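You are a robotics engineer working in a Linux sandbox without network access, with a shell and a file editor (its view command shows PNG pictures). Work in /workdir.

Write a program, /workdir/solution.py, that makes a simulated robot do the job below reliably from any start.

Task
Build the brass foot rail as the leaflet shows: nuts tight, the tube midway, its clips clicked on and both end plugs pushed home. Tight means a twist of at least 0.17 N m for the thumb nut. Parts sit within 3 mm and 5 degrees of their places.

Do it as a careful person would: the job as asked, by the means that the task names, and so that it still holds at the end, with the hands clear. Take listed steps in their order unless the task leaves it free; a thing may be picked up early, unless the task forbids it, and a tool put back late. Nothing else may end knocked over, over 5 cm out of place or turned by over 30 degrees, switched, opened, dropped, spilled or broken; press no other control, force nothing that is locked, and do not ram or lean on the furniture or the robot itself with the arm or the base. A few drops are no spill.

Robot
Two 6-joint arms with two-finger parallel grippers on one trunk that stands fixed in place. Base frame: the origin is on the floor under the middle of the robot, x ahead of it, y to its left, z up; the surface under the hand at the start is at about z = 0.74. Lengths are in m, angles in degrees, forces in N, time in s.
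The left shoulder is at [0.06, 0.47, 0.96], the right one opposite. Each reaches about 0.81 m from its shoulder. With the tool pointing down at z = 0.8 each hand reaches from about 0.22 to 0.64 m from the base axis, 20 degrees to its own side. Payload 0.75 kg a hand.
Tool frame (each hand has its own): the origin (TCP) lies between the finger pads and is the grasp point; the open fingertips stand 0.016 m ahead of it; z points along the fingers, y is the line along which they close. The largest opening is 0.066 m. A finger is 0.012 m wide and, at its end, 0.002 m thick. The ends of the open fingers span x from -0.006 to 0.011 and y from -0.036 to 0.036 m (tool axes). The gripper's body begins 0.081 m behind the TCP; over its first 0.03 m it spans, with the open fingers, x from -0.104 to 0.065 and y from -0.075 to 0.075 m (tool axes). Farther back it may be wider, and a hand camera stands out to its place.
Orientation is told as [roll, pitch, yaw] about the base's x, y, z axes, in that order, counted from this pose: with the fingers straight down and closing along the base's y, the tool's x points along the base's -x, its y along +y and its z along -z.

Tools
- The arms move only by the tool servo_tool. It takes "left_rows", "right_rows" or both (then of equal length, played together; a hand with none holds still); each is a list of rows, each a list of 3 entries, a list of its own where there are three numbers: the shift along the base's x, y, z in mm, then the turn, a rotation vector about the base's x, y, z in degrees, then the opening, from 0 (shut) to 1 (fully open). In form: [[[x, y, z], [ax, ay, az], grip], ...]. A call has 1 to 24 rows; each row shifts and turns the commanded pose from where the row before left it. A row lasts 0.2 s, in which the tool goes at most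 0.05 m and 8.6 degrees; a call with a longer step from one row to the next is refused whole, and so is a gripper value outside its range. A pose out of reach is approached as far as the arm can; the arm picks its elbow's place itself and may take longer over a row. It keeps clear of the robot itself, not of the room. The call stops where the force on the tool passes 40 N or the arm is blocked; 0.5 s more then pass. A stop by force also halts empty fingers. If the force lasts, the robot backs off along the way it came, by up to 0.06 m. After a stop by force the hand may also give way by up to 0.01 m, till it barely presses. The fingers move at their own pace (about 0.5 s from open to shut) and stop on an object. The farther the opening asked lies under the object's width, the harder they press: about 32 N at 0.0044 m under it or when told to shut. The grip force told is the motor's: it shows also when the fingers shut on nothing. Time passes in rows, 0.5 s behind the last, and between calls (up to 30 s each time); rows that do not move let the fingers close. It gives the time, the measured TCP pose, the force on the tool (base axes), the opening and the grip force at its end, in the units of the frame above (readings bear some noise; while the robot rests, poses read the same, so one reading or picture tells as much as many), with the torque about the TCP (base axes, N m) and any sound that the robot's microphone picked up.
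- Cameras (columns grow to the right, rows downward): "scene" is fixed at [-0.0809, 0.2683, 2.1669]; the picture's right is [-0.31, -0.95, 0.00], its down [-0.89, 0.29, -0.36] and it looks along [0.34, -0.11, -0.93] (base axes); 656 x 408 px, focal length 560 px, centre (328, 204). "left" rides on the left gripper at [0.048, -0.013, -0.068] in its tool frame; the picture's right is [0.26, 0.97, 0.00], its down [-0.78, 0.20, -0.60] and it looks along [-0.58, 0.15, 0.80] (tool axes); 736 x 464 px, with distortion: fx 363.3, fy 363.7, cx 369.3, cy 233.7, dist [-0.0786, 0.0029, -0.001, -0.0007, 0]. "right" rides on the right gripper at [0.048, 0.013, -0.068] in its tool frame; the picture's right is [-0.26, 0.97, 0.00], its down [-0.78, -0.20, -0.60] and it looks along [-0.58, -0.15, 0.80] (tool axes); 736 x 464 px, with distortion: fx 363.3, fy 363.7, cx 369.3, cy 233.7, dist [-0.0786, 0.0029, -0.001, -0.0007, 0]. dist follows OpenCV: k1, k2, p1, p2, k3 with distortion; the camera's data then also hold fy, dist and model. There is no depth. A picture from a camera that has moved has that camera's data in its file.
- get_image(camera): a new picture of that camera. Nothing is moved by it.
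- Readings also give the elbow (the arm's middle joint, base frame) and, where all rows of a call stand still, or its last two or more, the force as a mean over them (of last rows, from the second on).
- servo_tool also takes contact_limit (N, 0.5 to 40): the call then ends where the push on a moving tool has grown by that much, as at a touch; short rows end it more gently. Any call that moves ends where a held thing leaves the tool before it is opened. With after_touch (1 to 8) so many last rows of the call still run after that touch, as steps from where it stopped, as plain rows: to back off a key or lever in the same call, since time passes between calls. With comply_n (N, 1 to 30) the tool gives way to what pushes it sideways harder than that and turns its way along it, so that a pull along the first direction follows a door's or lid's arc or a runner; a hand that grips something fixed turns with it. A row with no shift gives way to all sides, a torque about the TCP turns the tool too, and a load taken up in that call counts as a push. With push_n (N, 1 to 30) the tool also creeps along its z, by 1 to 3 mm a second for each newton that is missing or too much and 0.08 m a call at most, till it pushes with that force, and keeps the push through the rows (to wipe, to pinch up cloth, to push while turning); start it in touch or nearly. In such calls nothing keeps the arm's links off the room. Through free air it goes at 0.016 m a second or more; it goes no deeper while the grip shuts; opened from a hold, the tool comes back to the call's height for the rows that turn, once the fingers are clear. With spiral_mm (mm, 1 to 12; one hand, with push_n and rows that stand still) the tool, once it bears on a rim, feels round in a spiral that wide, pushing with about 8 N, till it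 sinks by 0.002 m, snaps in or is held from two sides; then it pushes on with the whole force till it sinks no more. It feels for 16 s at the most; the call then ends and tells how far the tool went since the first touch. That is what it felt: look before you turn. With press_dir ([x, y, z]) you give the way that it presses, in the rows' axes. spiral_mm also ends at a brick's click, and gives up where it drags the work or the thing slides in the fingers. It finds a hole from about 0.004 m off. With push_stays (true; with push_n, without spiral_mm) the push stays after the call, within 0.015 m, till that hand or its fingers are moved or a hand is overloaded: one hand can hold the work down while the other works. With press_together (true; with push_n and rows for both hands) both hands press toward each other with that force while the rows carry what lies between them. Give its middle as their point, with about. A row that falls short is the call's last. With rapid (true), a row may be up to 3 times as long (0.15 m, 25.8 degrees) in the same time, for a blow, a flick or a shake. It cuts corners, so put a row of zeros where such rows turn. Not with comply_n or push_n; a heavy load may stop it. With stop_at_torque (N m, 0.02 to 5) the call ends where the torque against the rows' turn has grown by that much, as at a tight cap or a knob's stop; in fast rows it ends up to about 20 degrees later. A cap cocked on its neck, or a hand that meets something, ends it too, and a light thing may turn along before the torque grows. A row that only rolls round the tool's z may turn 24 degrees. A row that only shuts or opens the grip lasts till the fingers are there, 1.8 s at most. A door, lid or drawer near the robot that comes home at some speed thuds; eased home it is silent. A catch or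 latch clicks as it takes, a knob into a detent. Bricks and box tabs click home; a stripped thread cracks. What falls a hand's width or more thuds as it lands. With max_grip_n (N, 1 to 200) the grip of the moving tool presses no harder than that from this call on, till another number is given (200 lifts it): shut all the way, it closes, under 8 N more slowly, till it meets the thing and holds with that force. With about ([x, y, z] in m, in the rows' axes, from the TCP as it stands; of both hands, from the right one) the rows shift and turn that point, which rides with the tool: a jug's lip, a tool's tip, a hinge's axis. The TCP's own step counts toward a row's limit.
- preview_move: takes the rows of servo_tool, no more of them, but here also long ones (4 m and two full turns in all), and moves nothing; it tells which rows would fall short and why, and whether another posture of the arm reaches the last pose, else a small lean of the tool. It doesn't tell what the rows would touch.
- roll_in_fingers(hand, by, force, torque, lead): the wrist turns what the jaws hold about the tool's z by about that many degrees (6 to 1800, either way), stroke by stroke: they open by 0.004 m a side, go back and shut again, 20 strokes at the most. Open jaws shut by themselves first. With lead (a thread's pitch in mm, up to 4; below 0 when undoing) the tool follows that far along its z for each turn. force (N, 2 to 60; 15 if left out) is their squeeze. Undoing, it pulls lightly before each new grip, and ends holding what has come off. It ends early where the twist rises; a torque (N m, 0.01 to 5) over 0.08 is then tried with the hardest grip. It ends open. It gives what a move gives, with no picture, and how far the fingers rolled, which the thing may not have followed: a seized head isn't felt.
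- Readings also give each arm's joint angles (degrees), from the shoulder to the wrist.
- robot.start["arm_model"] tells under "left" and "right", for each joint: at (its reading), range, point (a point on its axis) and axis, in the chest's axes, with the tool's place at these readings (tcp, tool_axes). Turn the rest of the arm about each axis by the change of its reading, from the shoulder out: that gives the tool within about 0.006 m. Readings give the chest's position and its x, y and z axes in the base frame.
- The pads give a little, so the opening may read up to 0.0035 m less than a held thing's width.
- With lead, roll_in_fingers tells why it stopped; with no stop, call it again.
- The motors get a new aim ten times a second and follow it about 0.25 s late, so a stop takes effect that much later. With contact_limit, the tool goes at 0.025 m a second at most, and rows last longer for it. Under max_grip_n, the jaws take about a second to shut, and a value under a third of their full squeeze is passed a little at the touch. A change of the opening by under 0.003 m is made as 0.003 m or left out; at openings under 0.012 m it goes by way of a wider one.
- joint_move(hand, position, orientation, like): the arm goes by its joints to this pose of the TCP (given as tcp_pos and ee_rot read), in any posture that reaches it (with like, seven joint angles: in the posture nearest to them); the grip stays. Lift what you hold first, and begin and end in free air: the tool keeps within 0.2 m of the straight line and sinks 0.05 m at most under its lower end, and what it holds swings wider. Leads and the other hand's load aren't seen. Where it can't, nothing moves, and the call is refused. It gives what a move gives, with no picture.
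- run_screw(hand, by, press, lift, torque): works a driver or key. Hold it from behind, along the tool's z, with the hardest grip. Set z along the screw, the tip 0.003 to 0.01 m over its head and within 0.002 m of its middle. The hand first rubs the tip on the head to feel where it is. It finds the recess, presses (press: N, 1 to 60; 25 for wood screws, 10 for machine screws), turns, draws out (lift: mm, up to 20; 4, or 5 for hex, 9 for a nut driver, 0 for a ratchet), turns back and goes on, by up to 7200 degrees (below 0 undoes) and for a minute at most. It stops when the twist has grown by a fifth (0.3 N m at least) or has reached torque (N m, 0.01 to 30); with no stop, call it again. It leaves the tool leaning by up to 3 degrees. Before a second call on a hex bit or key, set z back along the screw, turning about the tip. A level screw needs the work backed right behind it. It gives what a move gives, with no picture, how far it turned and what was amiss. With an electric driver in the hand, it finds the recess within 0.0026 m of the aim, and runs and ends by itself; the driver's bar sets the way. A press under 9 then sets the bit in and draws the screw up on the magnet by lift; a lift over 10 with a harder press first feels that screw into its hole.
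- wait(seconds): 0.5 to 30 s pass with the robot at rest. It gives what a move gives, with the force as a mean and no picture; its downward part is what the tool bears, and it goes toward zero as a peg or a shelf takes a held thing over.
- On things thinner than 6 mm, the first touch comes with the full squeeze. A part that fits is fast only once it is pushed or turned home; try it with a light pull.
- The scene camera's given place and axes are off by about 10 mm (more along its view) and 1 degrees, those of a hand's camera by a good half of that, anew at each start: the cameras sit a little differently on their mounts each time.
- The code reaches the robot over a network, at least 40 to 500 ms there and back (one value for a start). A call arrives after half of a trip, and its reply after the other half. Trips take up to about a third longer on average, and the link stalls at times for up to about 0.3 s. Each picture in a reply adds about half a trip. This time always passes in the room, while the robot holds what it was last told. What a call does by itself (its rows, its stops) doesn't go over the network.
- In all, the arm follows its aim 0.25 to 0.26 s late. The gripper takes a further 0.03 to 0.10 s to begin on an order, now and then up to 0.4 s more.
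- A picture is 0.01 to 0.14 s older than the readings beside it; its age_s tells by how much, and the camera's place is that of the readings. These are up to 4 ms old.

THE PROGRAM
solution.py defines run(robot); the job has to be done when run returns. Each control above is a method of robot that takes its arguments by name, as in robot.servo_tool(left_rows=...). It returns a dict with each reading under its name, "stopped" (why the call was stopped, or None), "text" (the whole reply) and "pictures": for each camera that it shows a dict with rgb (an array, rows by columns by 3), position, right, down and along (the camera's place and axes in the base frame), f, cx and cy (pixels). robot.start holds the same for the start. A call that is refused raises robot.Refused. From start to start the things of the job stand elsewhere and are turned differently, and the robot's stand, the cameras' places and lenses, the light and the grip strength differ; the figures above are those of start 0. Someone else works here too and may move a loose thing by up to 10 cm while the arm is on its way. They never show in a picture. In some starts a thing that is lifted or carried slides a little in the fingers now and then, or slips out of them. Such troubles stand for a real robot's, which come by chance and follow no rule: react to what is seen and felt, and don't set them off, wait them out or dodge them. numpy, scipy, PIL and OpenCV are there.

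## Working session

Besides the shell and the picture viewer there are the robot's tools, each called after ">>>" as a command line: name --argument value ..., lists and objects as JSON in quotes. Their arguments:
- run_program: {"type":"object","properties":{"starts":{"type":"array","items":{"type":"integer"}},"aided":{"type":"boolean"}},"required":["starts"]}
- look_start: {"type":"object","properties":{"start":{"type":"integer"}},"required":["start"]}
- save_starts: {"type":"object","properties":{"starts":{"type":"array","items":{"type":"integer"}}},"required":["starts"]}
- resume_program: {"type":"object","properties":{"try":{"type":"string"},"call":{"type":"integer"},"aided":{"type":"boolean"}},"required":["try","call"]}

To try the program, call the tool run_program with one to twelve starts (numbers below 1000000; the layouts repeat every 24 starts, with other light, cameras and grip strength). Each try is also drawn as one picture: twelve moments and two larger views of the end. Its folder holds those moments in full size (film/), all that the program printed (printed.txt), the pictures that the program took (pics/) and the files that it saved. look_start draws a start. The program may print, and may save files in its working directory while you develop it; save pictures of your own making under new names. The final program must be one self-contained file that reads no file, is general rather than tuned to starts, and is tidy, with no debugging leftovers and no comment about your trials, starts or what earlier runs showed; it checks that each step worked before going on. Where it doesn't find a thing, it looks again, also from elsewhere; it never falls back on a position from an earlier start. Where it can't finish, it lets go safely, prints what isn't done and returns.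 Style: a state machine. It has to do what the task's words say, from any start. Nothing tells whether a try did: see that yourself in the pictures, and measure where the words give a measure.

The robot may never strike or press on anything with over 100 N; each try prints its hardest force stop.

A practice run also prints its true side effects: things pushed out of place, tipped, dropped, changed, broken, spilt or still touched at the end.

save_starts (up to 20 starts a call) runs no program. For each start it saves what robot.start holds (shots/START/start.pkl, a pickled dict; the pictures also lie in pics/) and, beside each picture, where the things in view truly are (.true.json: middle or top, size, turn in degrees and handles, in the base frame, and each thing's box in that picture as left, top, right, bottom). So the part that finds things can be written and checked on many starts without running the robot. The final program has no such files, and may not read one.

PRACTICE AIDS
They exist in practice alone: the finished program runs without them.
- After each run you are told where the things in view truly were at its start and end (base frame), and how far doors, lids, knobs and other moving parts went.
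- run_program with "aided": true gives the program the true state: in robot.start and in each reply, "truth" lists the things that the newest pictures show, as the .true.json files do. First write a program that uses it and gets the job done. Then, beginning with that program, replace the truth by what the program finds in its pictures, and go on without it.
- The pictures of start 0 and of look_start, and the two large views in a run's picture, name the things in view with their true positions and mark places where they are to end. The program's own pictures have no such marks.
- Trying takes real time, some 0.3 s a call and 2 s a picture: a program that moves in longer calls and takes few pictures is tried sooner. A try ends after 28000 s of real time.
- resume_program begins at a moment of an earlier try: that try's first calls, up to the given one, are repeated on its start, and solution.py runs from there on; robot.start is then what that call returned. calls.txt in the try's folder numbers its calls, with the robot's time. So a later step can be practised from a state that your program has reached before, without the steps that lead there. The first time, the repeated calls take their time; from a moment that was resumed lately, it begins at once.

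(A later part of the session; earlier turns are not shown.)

View /workdir/v/a.png

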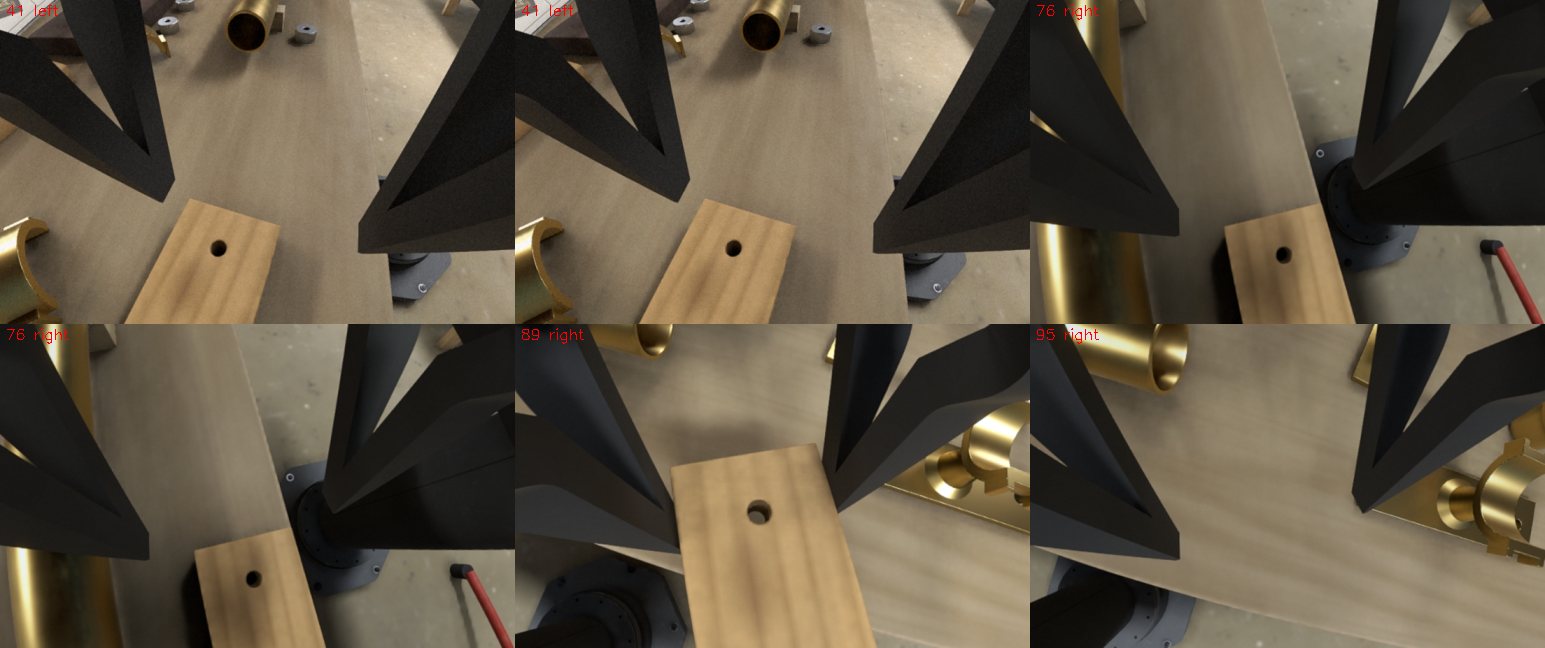

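```bash
cd /workdir; awk '/^== fetch nut5/{p=1} p' runs/033_start3/log.txt | grep -v '^    stroke' | cut -c1-165 | head -90
```

```text
== fetch nut5 call 227 clock 412 cpu 31 n 164
leg nut [0.42 0.05 0.74] left -24 22 0.8 None
  approach nut left 0.51 [-0.43 -0.04 -0.    0.   -0.   -0.  ]
  at [ 0.27  0.46  1.   -0.1  -0.17  0.05]
  width 0.0205 [ 0.47  0.11  1.09 -0.2  -0.27  0.08]
  hold [('nut', 0.5)] [-0.73  0.36  1.11 -0.22  0.36 -0.05] width 0.0205
== insert nut5 call 236 clock 429 cpu 33 n 164
  hold [('nut', 0.45), ('board', 0.71), ('block', 0.6), ('bracket', 0.64), ('nut', 0.29)] [ 0.26 -0.01 -0.21 -0.02  0.03 -0.12] width 0.0205
  hold [('nut', 0.45), ('board', 0.66), ('block', 0.7), ('bracket', 0.71), ('nut', 0.35)] [-0.1   0.01  0.13 -0.   -0.18 -0.1 ] width 0.0205
  settled False [-0.64  1.63 15.46  0.43  0.09 -0.08]
  entered [0.72 0.2  6.25 0.2  0.11 0.26]
  hold [('nut', 0.48), ('board', 0.73), ('block', 0.67), ('bracket', 0.76), ('nut', 0.16)] [-0.07 -0.05 -0.07 -0.18  0.13 -0.07] width 0.0203
  miss [ 0.01 -0.58  6.05] 0.4026269407361953 want 7.600000000000001
  check nut [('board', 0.73), ('nut', 0.51), ('block', 0.67), ('bracket', 0.69), ('nut', 0.15)] [ 0.01 -0.31  5.72] 0.125360357683531
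== tighten nut5 call 251 clock 448 cpu 34 n 164
stroke left -30 93 183 2.4
  check nut [('board', 0.55), ('nut', 0.51), ('block', 0.66), ('bracket', 0.63), ('nut', 0.45)] [ 0.16 -0.24  5.83] 0.050640003907802225
  height 5.8 turns 0.0 [([0.51, -0.015, 0.798], 59.0, 0, [0.792, 0.804])]
  straddle [ 0.61 -1.67  4.54 -0.35 -0.12 -0.08]
  check nut [('board', 0.61), ('nut', 0.53), ('block', 0.63), ('bracket', 0.67), ('nut', 0.41)] [ 0.1  -0.26  2.15] 0.08158693167658386
  height 2.1 turns 3.72 [([0.51, -0.015, 0.794], 173.0, 0, [0.788, 0.8])]
  straddle [-0.03 -0.49  0.7   0.14 -0.03  0.41]
  STOP stopped in row 5 (left hand): the torque grew by the amount asked; the commanded pose is now the measured one
  check nut [('board', 0.58), ('nut', 0.47), ('block', 0.69), ('bracket', 0.65), ('nut', 0.44)] [ 0.18 -0.1  -0.05] 0.04393436948436478
  height -0.0 turns 6.3 [([0.51, -0.015, 0.792], 37.0, 0, [0.786, 0.798])]
  straddle [-8.76  0.83 -2.8   0.86  0.23 -0.57]
  straddle [-8.09  1.72 -2.58  1.1   0.4  -0.29]
  straddle [-9.44  1.72 -2.42  1.29  0.52 -0.6 ]
tighten: the fingers don't go down round the nut
== recover nut5 call 367 clock 672 cpu 37 n 164
== find_parts nut5 call 368 clock 674 cpu 37 n 164
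== clear nut5 call 368 clock 674 cpu 37 n 164
== tighten nut5 call 368 clock 674 cpu 39 n 164
stroke left -30 93 183 2.4
  check nut [('board', 0.62), ('nut', 0.37), ('block', 0.65), ('bracket', 0.7), ('nut', 0.43)] [-0.01 -0.02  0.03] 0.0795787546516604
  height 0.0 turns 6.3 [([0.51, -0.015, 0.792], 37.0, 0, [0.786, 0.798])]
  straddle [-8.86  1.15 -2.79  0.99  0.67 -0.53]
  straddle [-8.51  1.46 -2.6   1.08  0.64 -0.37]
  straddle [-8.6   1.57 -2.77  0.99  0.73 -0.33]
tighten: the fingers don't go down round the nut
== recover nut5 call 379 clock 693 cpu 40 n 164
== find_parts nut5 call 380 clock 695 cpu 40 n 164
== clear nut5 call 380 clock 695 cpu 40 n 164
== tighten nut5 call 380 clock 695 cpu 41 n 164
stroke left -30 93 183 2.4
  check nut [('board', 0.62), ('nut', 0.33), ('block', 0.66), ('bracket', 0.7), ('nut', 0.38)] [ 0.02 -0.01  0.05] 0.03769309322661827
  height 0.0 turns 6.3 [([0.51, -0.015, 0.792], 37.0, 0, [0.786, 0.798])]
  straddle [-9.24  2.   -2.57  1.51  0.58 -0.45]
  straddle [-8.89  1.52 -2.82  1.52  0.66 -0.42]
  straddle [-8.36  1.74 -2.79  1.7   0.65 -0.4 ]
tighten: the fingers don't go down round the nut
== recover nut5 call 391 clock 714 cpu 43 n 164
== find_parts nut5 call 392 clock 716 cpu 43 n 164
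== clear nut5 call 392 clock 716 cpu 43 n 164
== fetch nut6 call 392 clock 716 cpu 44 n 164
leg nut [0.28 0.23 0.74] left 0 22 0.1 None
  approach nut left 0.45 [-0.54  0.56  0.    0.    0.   -0.  ]
  at [-16.09  21.09  -1.08   2.81   2.37   0.26]
  width 0.0 [-19.25   7.06  -2.03   1.4    1.54  -1.27]
  STOP stopped in row 1 (left hand): the force on the tool passed its limit at 48 N (the readings are from after the stop); the commanded pose is now the measured on
fetch: the arm was stopped (stopped in row 1 (left hand): the force on the tool passed its limit at 48 N (the readings are from after the stop); the commanded pose i
== recover nut6 call 400 clock 730 cpu 46 n 164
== find_parts nut6 call 401 clock 732 cpu 46 n 164
== clear nut6 call 401 clock 732 cpu 46 n 164
== fetch nut6 call 401 clock 732 cpu 47 n 164
leg nut [0.28 0.23 0.74] left 12 22 0.2 None
  approach nut left 0.59 [ 0.89 -0.83 -0.   -0.    0.    0.  ]
  STOP stopped in row 3 (left hand): the force on the tool passed its limit at 47 N (the readings are from after the stop); the commanded pose is now the measured on
fetch: the arm was stopped (stopped in row 3 (left hand): the force on the tool passed its limit at 47 N (the readings are from after the stop); the commanded pose i
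== recover nut6 call 407 clock 741 cpu 48 n 164
== find_parts nut6 call 408 clock 743 cpu 48 n 164
== clear nut6 call 408 clock 743 cpu 48 n 164
clearing Leg nut [0.6  0.16 0.74] left 4.6
  approach nut left 0.64 [-0.06 -0.32  0.    0.   -0.    0.  ]
  at [-8.32  8.05 -1.24  1.34  1.86 -0.04]
  width 0.0 [-9.67 -6.58 -1.51  0.1   0.65 -0.69]
clear: the fingers missed the nut
== recover nut6 call 417 clock 758 cpu 51 n 164
  STOP stopped in row 6 (left hand): the force on the tool passed its limit at 40 N (the readings are from after the stop); the commanded pose is now the measured on
recover: the arm was stopped (stopped in row 6 (left hand): the force on the tool passed its limit at 40 N (the readings are from after the stop); the commanded pose
== recover nut6 call 418 clock 760 cpu 51 n 164
== find_parts nut6 call 419 clock 762 cpu 51 n 164
== clear nut6 call 419 clock 762 cpu 51 n 164
clearing Leg nut [0.6  0.16 0.74] left 5.4
  approach nut left 0.53 [23.06 -2.7   0.    0.   -0.    0.  ]
clear: the hand has no room at the nut
== recover nut6 call 422 clock 766 cpu 53 n 164
== find_parts nut6 call 423 clock 769 cpu 53 n 164
== clear nut6 call 423 clock 769 cpu 53 n 164
== fetch nut6 call 423 clock 769 cpu 55 n 164
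```

```bash
cd /workdir; awk '/^== fetch nut5/{p=1} p' runs/033_start4/log.txt | grep -v '^    stroke' | cut -c1-165 | head -34;  awk '/^== recover nut5/{p=1} p' runs/033_start4/log.txt | cut -c1-135 | head -34; echo; awk '/^== fetch nut6/{p=1} p' runs/033_start10/log.txt | grep -v '^    stroke' | cut -c1-165 | head -42
```

```text
== fetch nut5 call 261 clock 506 cpu 59 n 164
leg nut [ 0.48 -0.39  0.74] right 33 22 1.7 None
  approach nut right 0.53 [ 0.22  0.18 -0.   -0.   -0.   -0.  ]
  at [-0.03 -0.07  1.47 -0.21 -0.09 -0.05]
  width 0.0201 [-1.53  1.72  1.44 -0.18  0.23  0.09]
  hold [('nut', 0.72)] [ 0.42  0.27 -0.76 -1.83 -0.71 -0.34] width 0.0201
== insert nut5 call 273 clock 521 cpu 60 n 164
  hold [('nut', 0.71), ('board', 0.6), ('block', 0.46), ('bracket', 0.58), ('nut', 0.38)] [ 1.42  0.49 -1.1  -0.53  4.73 -0.2 ] width 0.0201
  hold [('nut', 0.76), ('board', 0.5), ('block', 0.55), ('bracket', 0.71), ('nut', 0.22)] [ 0.18  0.18 -0.21 -0.86  0.5  -0.35] width 0.0201
  settled True [-0.2   0.4  16.53 -0.4   0.12  0.26]
  entered [ 2.74  2.2  16.21  0.24 -0.88  0.45]
  hold [('nut', 0.79), ('board', 0.51), ('block', 0.58), ('bracket', 0.74), ('nut', 0.21)] [ 0.11  0.17  0.04 -0.71  0.65 -0.29] width 0.0201
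  miss [ 2.33 -2.49 16.48] 1.532484812519374 want 7.600000000000001
  hold [('nut', 0.78), ('board', 0.53), ('block', 0.58), ('bracket', 0.73), ('nut', 0.22)] [-0.    0.07 -0.05 -0.23 -0.13 -0.26] width 0.0201
  settled True [-0.86 -1.23 17.55 -0.07  0.1  -0.09]
  entered [ 1.3   0.14 16.41  0.3  -0.53  0.  ]
  hold [('nut', 0.8), ('board', 0.52), ('block', 0.62), ('bracket', 0.7), ('nut', 0.19)] [-0.1   0.09 -0.14 -0.37 -0.85 -0.36] width 0.0201
  miss [ 0.34 -0.72 16.68] 0.4029859652378996 want 7.600000000000001
  hold [('nut', 0.79), ('board', 0.56), ('block', 0.62), ('bracket', 0.74), ('nut', 0.17)] [ 0.01  0.02  0.07 -0.24  0.23 -0.12] width 0.0201
  settled True [-1.87 -0.12 16.97 -0.02 -0.05 -0.14]
  entered [-0.25  1.26 16.59  0.37 -0.58  0.06]
  hold [('nut', 0.75), ('board', 0.52), ('block', 0.63), ('bracket', 0.72), ('nut', 0.21)] [ 0.31  0.11  0.04 -0.33  1.52 -0.37] width 0.0201
  miss [ 1.43  0.04 16.93] 2.0219906244178723 want 7.600000000000001
  hold [('nut', 0.78), ('board', 0.51), ('block', 0.61), ('bracket', 0.71), ('nut', 0.15)] [ 0.19  0.06 -0.01 -0.16  0.92 -0.28] width 0.0201
  settled True [ 1.45 -0.07 17.95  0.43 -0.02 -0.03]
  entered [ 3.91  1.9  16.84  0.48 -0.78 -0.09]
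  hold [('nut', 0.75), ('board', 0.55), ('block', 0.65), ('bracket', 0.73), ('nut', 0.18)] [-0.5  -0.05 -0.2   0.06 -2.8   0.08] width 0.0201
  miss [ 2.54 -3.04 16.88] 2.2909904143377386 want 7.600000000000001
  hold [('nut', 0.75), ('board', 0.55), ('block', 0.64), ('bracket', 0.73), ('nut', 0.19)] [-0.01  0.04 -0.09 -0.23 -0.29 -0.04] width 0.0201
  settled True [-0.81  0.16 17.06 -0.2   0.03  0.02]
  entered [ 1.67  2.04 17.22  0.12 -0.7   0.33]
  hold [('nut', 0.77), ('board', 0.56), ('block', 0.63), ('bracket', 0.73), ('nut', 0.22)] [ 0.18  0.06  0.09 -0.06  0.91 -0.31] width 0.0201
  miss [ 2.29 -1.64 17.03] 1.5949984878563364 want 7.600000000000001
  hold [('nut', 0.77), ('board', 0.55), ('block', 0.59), ('bracket', 0.72), ('nut', 0.17)] [ 0.36  0.02  0.19 -0.11  2.33 -0.07] width 0.0201
== recover nut5 call 339 clock 604 cpu 69 n 164
recover: there is no spot for the nut
== recover nut5 call 340 clock 606 cpu 69 n 164
recover: there is no spot for the nut
== recover nut5 call 341 clock 607 cpu 69 n 164
== find_parts nut5 call 344 clock 614 cpu 69 n 164
search ['nut']
search ['nut']
  new nut 0.73 0.46 [ 648.19 -112.02  740.  ] up
  new nut 0.66 0.47 [ 662.49 -163.36  739.99] up
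== clear nut5 call 348 clock 622 cpu 70 n 164
== fetch nut5 call 348 clock 622 cpu 72 n 164
leg nut [0.33 0.14 0.74] right -33 22 1.9 None
  gone nut [0.33 0.14 0.74] 0.22 0.14518033
  approach nut right 0.0 [ 0.    0.03  0.01  0.    0.   -0.  ]
fetch: the nut is not where it was
== recover nut5 call 350 clock 628 cpu 73 n 164
== find_parts nut5 call 350 clock 628 cpu 73 n 164
search ['nut']
  new nut 1.01 0.81 [325.22 139.98 740.  ] up
  new nut 0.77 0.28 [218.65 155.4  750.8 ] [0. 1. 0.]
  new nut 0.75 0.07 [216.71 148.13 740.  ] up
== clear nut5 call 352 clock 634 cpu 74 n 164
== fetch nut5 call 352 clock 634 cpu 76 n 164
leg nut [0.33 0.14 0.74] right -40 22 2.5 None
  gone nut [0.33 0.14 0.74] 0.21 0.12723385
  new nut 0.74 0.15 [377.23  34.89 740.  ] up
  approach nut right 0.0 [-0.33  0.36 -0.    0.   -0.    0.  ]
fetch: the nut is not where it was
== recover nut5 call 355 clock 646 cpu 77 n 164
== find_parts nut5 call 355 clock 646 cpu 77 n 164
search ['nut']
  new nut 1.01 0.78 [325.45 139.95 740.  ] up
  new nut 0.77 0.2 [214.79 157.34 750.8 ] [0. 1. 0.]

== fetch nut6 call 653 clock 1044 cpu 46 n 164
leg nut [0.51 0.2  0.74] left -46 22 4.6 None
  new nut 0.72 0.23 [260.5   45.07 740.  ] up
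  approach nut left 0.47 [-0.09  0.97  0.01  0.   -0.   -0.  ]
  at [ 0.41 -0.98  0.99 -0.06 -0.09 -0.04]
  width 0.0205 [ 0.01 -0.37  1.08 -0.04 -0.02 -0.11]
  hold [('nut', 0.44)] [-1.59  0.29  1.17  0.12  0.04 -0.08] width 0.0203
== insert nut6 call 669 clock 1070 cpu 48 n 164
  hold [('nut', 0.36), ('board', 0.68), ('block', 0.46), ('bracket', 0.64)] [ 0.41  0.28  1.02  0.09  3.4  -0.11] width 0.0203
  hold [('nut', 0.36), ('board', 0.7), ('block', 0.41), ('bracket', 0.67)] [ 0.05  0.14 -0.1  -0.04  0.06  0.04] width 0.0203
  settled True [ 0.09 -0.07 18.97  0.07  0.1  -0.03]
  entered [ 0.88  0.46 10.81  0.19 -0.17  0.01]
  hold [('nut', 0.26), ('board', 0.63), ('block', 0.37), ('bracket', 0.67)] [ 1.25  0.01 -2.72 -0.28  3.01  0.44] width 0.0203
  hold [('nut', 0.51), ('board', 0.56), ('block', 0.37), ('bracket', 0.67)] [-17.02  -0.37   1.08  -2.42  -7.09   2.42] width 0.0203
  miss [-0.16 -9.38 23.42] 5.874907189381479 want 7.600000000000001
  hold [('nut', 0.24), ('board', 0.61), ('block', 0.34), ('bracket', 0.66)] [ 0.   -0.    0.01  0.    0.01 -0.  ] width 0.0203
  hold [('nut', 0.37), ('board', 0.61), ('block', 0.35), ('bracket', 0.67)] [ 2.17  0.76  0.46 -1.71 12.5   1.6 ] width 0.0203
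  settled False [ 1.66  2.56 25.25 -0.33 -0.45  0.35]
  entered [ 2.14 -0.81 25.51 -0.41 -1.27  0.12]
  hold [('nut', 0.17), ('board', 0.24), ('block', 0.52), ('bracket', 0.56)] [ 0.01 -0.01 -0.01  0.    0.   -0.  ] width 0.02
  hold [('nut', 0.35), ('board', 0.24), ('block', 0.53), ('bracket', 0.56)] [-11.45  -0.11  12.18   0.35  -1.64  -0.82] width 0.02
  miss [ -1.95 -17.7   29.29] 3.0879574996365946 want 7.600000000000001
  hold [('nut', 0.34), ('board', 0.23), ('block', 0.5), ('bracket', 0.52)] [-1.37 -0.68  1.3   0.15  0.69 -0.09] width 0.02
  settled True [-2.46  0.66 19.05 -0.1   0.01  0.07]
  entered [-0.29 -1.09 15.68 -0.05 -0.56 -0.11]
  hold [('nut', 0.36), ('board', 0.28), ('block', 0.51), ('bracket', 0.49)] [-0.15  0.25 -2.13 -0.6   6.81 -0.16] width 0.02
  miss [-1.41  2.29 16.48] 6.271296285115034 want 7.600000000000001
  hold [('nut', 0.31), ('board', 0.48), ('block', 0.61), ('bracket', 0.55)] [-0.2  -0.45  3.1   1.99 -6.7   0.12] width 0.02
  settled True [ 1.29  0.44 17.61  0.08  0.21  0.  ]
  entered [ 3.51 -0.95 15.7   0.23 -0.36 -0.01]
  hold [('nut', 0.47), ('board', 0.26), ('block', 0.53), ('bracket', 0.51)] [-1.68 -0.15 -1.17  0.98  8.81  2.46] width 0.02
  miss [-1.15 -3.13 17.37] 8.431064876921187 want 7.600000000000001
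  hold [('nut', 0.19), ('board', 0.47), ('block', 0.55), ('bracket', 0.58)] [0.   0.   0.01 0.   0.01 0.  ] width 0.02
  hold [('nut', 0.39), ('board', 0.46), ('block', 0.58), ('bracket', 0.57)] [-13.36  -1.34  22.34   0.12  -8.78  -1.2 ] width 0.02
  settled True [-0.4   1.78 17.53  0.38 -0.06 -0.09]
  entered [-1.87  3.36  6.48  0.75  0.36 -0.11]
  hold [('nut', 0.57), ('board', 0.46), ('block', 0.66), ('bracket', 0.54)] [ 0.88 -0.12 -0.08 -0.1  -1.47  1.03] width 0.02
  miss [2.44 2.37 5.4 ] 2.1037930310961026 want 7.600000000000001
  hold [('nut', 0.48), ('board', 0.4), ('block', 0.61), ('bracket', 0.48)] [ 0.07 -0.13 -0.44 -0.06 -1.25  0.04] width 0.02
  settled True [ 0.16 -2.03 16.6   0.03  0.18 -0.32]
  entered [ 0.53 -1.4   6.3   0.36  0.08 -0.32]
  hold [('nut', 0.33), ('board', 0.51), ('block', 0.58), ('bracket', 0.45)] [-0.59 -0.7  -2.23  0.3   9.9  -1.  ] width 0.02
```

```bash
cd /workdir; ls; wc -l src/*.py
```

```text
dev
pics
runs
shots
solution.py
src
start0
v
    78 src/00_head.py
   121 src/10_shapes.py
    77 src/12_kit.py
   113 src/20_picture.py
   236 src/30_model.py
   120 src/35_find.py
    53 src/40_kin.py
   136 src/45_arm.py
    75 src/47_room.py
   243 src/50_rig.py
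   148 src/52_survey.py
   295 src/55_plan.py
   230 src/60_carry.py
   117 src/70_nuts.py
   195 src/80_tube.py
   169 src/90_job.py
  2406 total
```

```bash
cd /workdir; cat src/45_arm.py src/50_rig.py
```

```text
class Lag:
    """Learns how far each soft joint stays off its command: a drifting offset, the weight's sag, and friction."""

    USUAL = np.array([[0, 1.0, 0.62, 0, 0, 0], [0, 4.0, 0, 7, 7, 0], [0.25, 0.8, 0.48, 0.12, 0.1, 0.35]]).T * DEG
    SPREAD = np.array([[0.03, 0.2, 0.2, 0.1, 0.1, 0.1], [0, 0.7, 0, 2, 2, 0], [0.07, 0.2, 0.12, 0.05, 0.05, 0.1]]).T * DEG
    NOISE = np.array([0.09, 0.11, 0.15, 0.2, 0.2, 0.25]) * DEG
    DRIFT = np.array([0.03, 0.15, 0.15, 0.1, 0.12, 0.05]) * DEG

    def __init__(self):
        self.x, self.P = self.USUAL.copy(), np.array([np.diag(spread ** 2) for spread in self.SPREAD])

    @staticmethod
    def features(moments, way):
        return np.c_[np.ones(6), moments - [0, 0.47, 0.28, 0, 0, 0], -way * np.ones(6)]

    def expected(self, moments, way):
        return (self.features(moments, way) * self.x).sum(1)

    def drift(self, share):
        self.P[:, 0, 0] = np.minimum(self.P[:, 0, 0] + share * self.DRIFT ** 2, (2 * self.DRIFT) ** 2)

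    def learn(self, moments, went, lag):
        """Takes in the lag after a move by which the joints went so far."""
        beyond = lag - self.expected(moments, 0)
        way = np.where(np.abs(went) > 0.12 * DEG, np.sign(went), -np.sign(beyond) * (np.abs(beyond) > self.x[:, 2]))
        noise = self.NOISE * (1 + min(norm(went) / 0.3, 1.5))
        for j, (f, miss) in enumerate(zip(self.features(moments, way), lag - self.expected(moments, way))):
            total = f @ self.P[j] @ f + noise[j] ** 2
            if way[j] and miss ** 2 < 25 * total:
                gain = self.P[j] @ f / total
                self.x[j] += gain * miss
                self.P[j] -= np.outer(gain, gain) * total


class Arm(Frame):
    """One arm: its readings, its command, and the estimate of where its tool truly is.

    The state holds a small free error of the tool's pose, the six joints' zero errors,
    the shift and lean of the arm's foot, and the flex of shoulder and elbow.
    """

    FREE = np.repeat([0.4 * MM, 0.08 * DEG], 3)
    SPREAD = np.r_[FREE, np.array([1.2, 0.7, 0.7, 3, 3, 4]) * DEG, np.array([7, 5, 3]) * MM, np.full(4, 0.45 * DEG)]
    STIFFNESS = np.array([80.0, 265, 227, 10.4, 37, 10.4])
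    MOUNT_SPREAD = (3.5, 3.5, 3.5, 0.4, 0.4, 0.4)
    OPENING = 0.066

    def __init__(self, model, name, start):
        super().__init__(model, len(self.SPREAD))
        model.P[self.index, self.index] = self.SPREAD ** 2
        self.name, self.side = name, 1 if name == "left" else -1
        self.linkage = Linkage(start["arm_model"][name], np.array([0, 0, start["chest position"][2]]))
        read = self.pose_in(start)
        self.q = self.command = self.linkage.inverse(read)
        self.lag, self.grip, self.adrift = Lag(), self.OPENING, True
        self.held, self.hold, self.weight = None, None, 0.0
        self.mount = inv(read) @ camera_pose(start["pictures"][name])
        self.camera = Frame(model)
        self.camera.put(self.mount, self.MOUNT_SPREAD, self)
        self.fingers = [Frame(model, 0, SHAPES[kind]) for kind in ("finger+", "finger-")]
        self.take(start)

    def pose_in(self, reply):
        R = Rotation.from_euler("xyz", reply[self.name + "_ee_rot"], degrees=True).as_matrix()
        return pose(reply[self.name + "_tcp_pos"], R @ TOOL_DOWN)

    def take(self, reply):
        self.width = reply[self.name + "_gripper_width"]
        self.force = np.array(reply[self.name + "_wrist_force"])
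        self.torque = np.array(reply[self.name + "_wrist_torque"])
        for finger, side in zip(self.fingers, (1, -1)):
            finger.parent, finger.base = self, pose(EY * side * self.width / 2)
        self.stands_at(self.pose_in(reply))

    def stands_at(self, read):
        """Takes a new reading; the farther the arm went, the less its free error is known."""
        q = self.linkage.inverse(read)
        keep = 0.9 * np.exp(-norm((q - self.q) * [1, 1, 1, 1, 1, 0.4]) / 0.5)
        model, i = self.model, self.index[:6]
        model.x[i] *= keep
        model.P[i] *= keep
        model.P[:, i] *= keep
        model.P[i, i] += (1 - keep ** 2) * self.FREE ** 2
        self.lag.drift(min(norm(q - self.q) / 0.4, 1))
        self.q, self.known = q, (None, None)
        J = self.linkage.jacobian(q + model.x[self.index[6:12]])
        lean = [np.r_[np.cross(e, read[:3, 3] - self.linkage.shoulder), e] for e in (EX, EY)]
        self.basis = np.c_[np.eye(6), J, np.eye(6, 3), np.transpose(lean), J[:, 1:3] * self.flex(q)]

    def flex(self, q):
        return (self.linkage.weight_moments(q)[1:3] - [0.47, 0.28]) / 0.4

    def true_at(self, q):
        x = self.model.x[self.index]
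        T = self.linkage.forward(q + x[6:12] + np.r_[0, self.flex(q) * x[17:], 0, 0, 0])
        foot = pose(self.linkage.shoulder + x[12:15], turn(np.r_[x[15:17], 0])) @ pose(-self.linkage.shoulder)
        return moved(foot @ T, x[:6])

    @property
    def local(self):
        state = self.model.x[self.index].tobytes()
        if state != self.known[0]:
            self.known = state, self.true_at(self.q)
        return self.known[1]

    def joints_for(self, T):
        """The joint readings at which the tool truly has pose T."""
        x = self.model.x[self.index]
        foot = pose(self.linkage.shoulder + x[12:15], turn(np.r_[x[15:17], 0])) @ pose(-self.linkage.shoulder)
        q = self.linkage.inverse(inv(foot) @ moved(T, -x[:6]))
        return q - x[6:12] - np.r_[0, self.flex(q) * x[17:], 0, 0, 0]

    def give(self, q, push=None):
        """How far the joints give under the load in the hand and a push."""
        force = EZ * self.weight + (0 if push is None else push)
        return self.linkage.jacobian(q)[:3].T @ force / self.STIFFNESS

    def command_for(self, q, way=0, push=None):
        """The command that brings the soft joints to q, arriving the given way, and pushes with a force."""
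        return q - self.lag.expected(self.linkage.weight_moments(q), way) + self.give(q, push)

    def way_to(self, q, since=None):
        return np.clip((q - (self.q if since is None else since)) / (0.08 * DEG), -1, 1)

    def learn(self, since):
        self.lag.learn(self.linkage.weight_moments(self.q), self.q - since, self.q - self.command + self.give(self.q))


def camera_pose(data):
    return pose(data["position"], Rotation.from_matrix(np.c_[data["right"], data["down"], data["along"]]).as_matrix())


def between(A, B, share):
    return moved(A, gap(A, B) * share)


# ---------------------------------------------------------------- moving and looking

PAD = np.array([3.2, 0, 9]) * MM


class Trouble(Exception):
    """A step did not go as it should."""


class Part(Frame):
    def __init__(self, model, kind):
        super().__init__(model, 6, SHAPES[kind])
        self.kind, self.merit = kind, 0.2


class Rig:
    """The robot together with the estimate of its hands and of everything on the table."""

    def __init__(self, robot):
        self.robot, self.model = robot, Model()
        self.arms = [Arm(self.model, name, robot.start) for name in HANDS]
        self.left, self.right = self.arms
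        self.scene_camera = Frame(self.model)
        self.scene_camera.put(camera_pose(robot.start["pictures"]["scene"]), [8, 8, 10, 0.7, 0.7, 0.7])
        self.board, self.parts, self.obstacles = None, [], [Part(self.model, "trunk")]
        self.obstacles[0].put(pose(EZ * robot.start["chest position"][2]), [0] * 6)
        self.reply, self.clicks, self.dropped, self.last_seen, self.failed = robot.start, 0, set(), None, []

    def other(self, arm):
        return self.right if arm is self.left else self.left

    def loose(self, kind=None):
        return [part for part in self.parts if part.parent is None and part.kind in KIT and kind in (None, part.kind)]

    def room(self, *without):
        held = [arm.held for arm in self.arms]
        return Room([b for b in self.parts + self.obstacles if b not in without and b not in held])

    def fitted_near(self, point, distance=0.11):
        return [self.board] + [part for part in self.parts if isinstance(part.parent, Part)
                               and part.shape.distance(carry(inv(part.T), [point]))[0] < distance]

    def forget(self, part):
        self.parts.remove(part)
        self.model.spare.append(part.index)

    def lose(self, part):
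        """Takes note that a part has come down somewhere near, perhaps tipped over."""
        for arm in self.arms:
            if arm.held is part:
                arm.held, arm.weight = None, 0.0
        self.last_seen = part.p
        self.dropped.add(part.kind)
        self.forget(part)

    def take(self, reply):
        for arm in self.arms:
            arm.take(reply)
        self.reply = reply
        heard = str(reply.get("heard"))
        self.clicks = max(self.clicks + heard.count("snap") + heard.count("click") - heard.count("pop"), 0)
        if reply.get("heard"): log('HEARD', reply["heard"])
        return reply

    def check_loads(self):
        for arm in self.arms:
            part = arm.held
            if part is not None and arm.width < arm.hold.width - 0.008:
                arm.held, arm.weight = None, 0.0
                if self.other(arm).held is not part:
                    self.lose(part)
                raise Trouble(f"the {part.kind} slipped out of the fingers")

    def play(self, courses, speed=1.0, may_stop=False, **options):
        """Sends each arm through its (joint command, grip) stations; gives the reason of a stop where one may come."""
        rows = {arm: [] for arm in courses}
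        for stations in zip(*courses.values()):
            goals = dict(zip(courses, stations))
            count = 1
            while True:
                steps = {}
                for arm, (q, _) in goals.items():
                    poses = [arm.linkage.forward(p) for p in np.linspace(arm.command, q, count + 1)]
                    steps[arm] = np.array([gap(a, b) for a, b in zip(poses, poses[1:])])
                all_steps = np.vstack(list(steps.values()))
                excess = max(np.linalg.norm(all_steps[:, :3], axis=1).max() / (0.045 * speed),
                             np.linalg.norm(all_steps[:, 3:], axis=1).max() / (8.4 * DEG * min(2 * speed, 2 if options.get("rapid") else 1)))
                if excess <= 1:
                    break
                count = max(count + 1, int(count * excess))
            for arm, (q, grip) in goals.items():
                rows[arm] += [[(s[:3] / MM).tolist(), (s[3:] / DEG).tolist(), min(float(grip) / arm.OPENING, 1.0)] for s in steps[arm]]
                arm.command, arm.grip = q, grip
        for first in range(0, len(next(iter(rows.values()))), 24):
            part = {arm.name + "_rows": rows[arm][first:first + 24] for arm in rows}
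            stopped = self.take(self.robot.servo_tool(**part, **options))["stopped"]
            if stopped:
                log('  STOP', stopped)
                for arm in courses:
                    arm.command, arm.adrift = arm.command_for(arm.q), True
            self.check_loads()
            if stopped and not may_stop:
                raise Trouble(f"the arm was stopped ({stopped})")
            if stopped:
                return stopped
        return None

    def anchor(self, arm):
        """Sets the arm's command anew, in free air, so that it is known exactly."""
        command = arm.command_for(arm.q)
        T = arm.linkage.forward(command)
        angles = Rotation.from_matrix(T[:3, :3] @ TOOL_DOWN).as_euler("xyz", degrees=True)
        try:
            self.take(self.robot.joint_move(hand=arm.name, position=T[:3, 3].tolist(), orientation=angles.tolist(),
                                            like=self.reply[arm.name + "_joint angles"]))
            arm.command, arm.adrift = command, False
        except self.robot.Refused:
            pass

    def lines(self, ways, grip=None, pushes=None, rest=0, pace=8 * DEG):
        """For each arm, the stations that take up its joints' friction, then lead its tool straight through true poses."""
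        legs = {arm: [(A, gap(A, B)) for A, B in zip([arm.T] + way, way)] for arm, way in ways.items()}
        counts = [1 + int(max(max(norm(step[:3]) / 0.03, norm(step[3:]) / pace) for _, step in together))
                  for together in zip(*legs.values())]
        courses = {}
        for arm in ways:
            push = pushes.get(arm) if pushes else None
            qs = [arm.q] + [arm.joints_for(moved(A, step * (i + 1) / count))
                            for (A, step), count in zip(legs[arm], counts) for i in range(count)]
            commands = [arm.command_for(q, arm.way_to(q, before), push) for before, q in zip(qs, qs[1:])]
            commands.insert(0, arm.command_for(arm.q, arm.way_to(qs[1]), push))
            courses[arm] = [(q, arm.grip if grip is None else grip) for q in commands + commands[-1:] * rest]
        return courses

    def glide_all(self, goals, grip=None, pushes=None, rest=1, speed=0.5, **options):
        """Takes the tools straight to true poses: through free air, or pushing on what they meet."""
        before = {arm: arm.q for arm in goals}
        stopped = self.play(self.lines({arm: [T] for arm, T in goals.items()}, grip, pushes, rest), speed, **options)
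        if rest and not pushes and not stopped:
            for arm in goals:
                arm.learn(before[arm])
        return stopped

    def glide(self, arm, T, grip=None, push=None, rest=1, speed=0.5, **options):
        return self.glide_all({arm: T}, grip, None if push is None else {arm: push}, rest, speed, **options)

    def set_grip(self, width, *arms):
        self.play({arm: [(arm.command, width)] * 2 for arm in arms})

    def settle(self, goals, slack=(0.7, 0.7, 1.5), point=PAD, tries=6, turn_slack=0.7):
        """Corrects the commands till a point on each tool is truly where its goal pose puts it."""
        for attempt in range(tries + 1):
            courses, before = {}, {arm: arm.q for arm in goals}
            for arm, T in goals.items():
                miss = np.abs(carry(T, point) - carry(arm.T, point))
                if (miss < np.array(slack) * MM).all() and norm(gap(arm.T, T)[3:]) < turn_slack * DEG:
                    continue
                q = arm.joints_for(T)
                needed = np.abs(q - arm.q) > np.array([0.04, 0.08, 0.07, 0.12, 0.12, 0.2]) * DEG
                command = np.where(needed, arm.command_for(q, np.sign(q - arm.q)), arm.command)
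                detour = command - np.eye(6)[1] * np.sign(command[1] - arm.command_for(q)[1]) * 0.6 * DEG
                courses[arm] = [(detour, arm.grip), (command, arm.grip), (command, arm.grip)]
            if not courses:
                return True
            if attempt == tries:
                return False
            self.play(courses)
            for arm in courses:
                if norm(gap(arm.T, goals[arm])[:3]) > 8 * MM:
                    return False
                arm.learn(before[arm])

    def raised(self, arm, q, rise, stretch=0.585):
        """Joints of a pose that much higher, drawn in toward the shoulder where the reach needs it."""
        T = shifted(arm.true_at(q), EZ * rise)
        inward = unit((arm.linkage.shoulder - T[:3, 3]) * [1, 1, 0])
        while rise and arm.linkage.stretch(T) > stretch:
            T = shifted(T, inward * 0.002)
        return arm.joints_for(T)

    def route(self, arm, goal, width, margin=0.012):
        """Joint waypoints that keep hand and load clear of everything on the way to a goal."""
        room = self.room()
        load = None if arm.held is None else carry(inv(arm.T) @ arm.held.T, arm.held.shape.hull)
        ends = [room.arm_gap(arm, q, width, load) for q in (arm.q, goal)]
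        options = []
        for rise in (0, 0.03, 0.06, 0.1, 0.14, 0.19):
            way = [arm.q, self.raised(arm, arm.q, rise), self.raised(arm, goal, rise), goal]
            limits = [min(margin, ends[0] - MM), margin, min(margin, ends[1] - MM)]
            if rise == 0:
                limits[1] = min(limits)
            spare = min(room.arm_gap(arm, q, width, load) - limit for a, b, limit in zip(way, way[1:], limits)
                        for q in np.linspace(a, b, 2 + int(np.abs(b - a) @ [30, 30, 20, 12, 12, 6])))
            if spare >= 0:
                return way[1:]
            options.append((spare, rise, way[1:]))
        return max(options, key=lambda option: option[:2])[2]

    def travel(self, goals, grip=None, rest=2):
        """Takes the arms through free air to true poses."""
        courses, since = {}, {}
        for arm, T in goals.items():
            if arm.adrift:
                self.anchor(arm)
            way = self.route(arm, arm.joints_for(T), arm.width if grip is None else grip)
            before = [q for q in [arm.q] + way if norm(q - way[-1]) > 1e-3] or way
            since[arm] = before[-1]
            commands = [arm.command_for(q) for q in way[:2] if norm(q - way[-1]) > 1e-3 and norm(q - arm.q) > 1e-3]
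            last = arm.command_for(way[-1], 0.8 * arm.way_to(way[-1], before[-1]))
            courses[arm] = [(q, arm.grip if grip is None else grip) for q in commands + [last] * (1 + rest)]
        longest = max(map(len, courses.values()))
        courses = {arm: course + course[-1:] * (longest - len(course)) for arm, course in courses.items()}
        self.play(courses, 0.7 if any(arm.held for arm in goals) else 1.0)
        for arm in goals if rest else ():
            arm.learn(np.where(np.abs(arm.q - since[arm]) > 2 * DEG, since[arm], arm.q))

    def picture(self, arm=None):
        """A new picture of a hand's camera, or of the scene camera."""
        name = "scene" if arm is None else arm.name
        data = self.robot.get_image(camera=name)["pictures"][name]
        if arm is not None:
            arm.stands_at(between(arm.linkage.forward(arm.q), camera_pose(data) @ inv(arm.mount), 0.6))
        picture = Picture(data, self.scene_camera if arm is None else arm.camera)
        grid, T = picture.grid(12), picture.camera.T
        seen = cast(self.in_sight(arm), T[:3, 3], picture.rays(grid) @ T[:3, :3].T)[1]
        picture.sort_colours(grid[seen == TABLE])
        return picture

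    def in_sight(self, arm):
        return self.parts + self.obstacles + ([] if arm is None else arm.fingers)

    def measure(self, picture, bodies, least=0.2):
        """Refines the estimate by those bodies of whose edges the picture shows enough; gives the share of each."""
        model, shares = self.model, {}
        x, P = model.x.copy(), model.P.copy()
        while bodies:
            shares.update(zip(bodies, model.fit([(picture, body) for body in bodies], self.in_sight(picture.camera.parent))))
            if not any(0 < shares[body] < least for body in bodies):
                break
            model.x, model.P = x.copy(), P.copy()
            bodies = [body for body in bodies if shares[body] >= least]
        return shares
```

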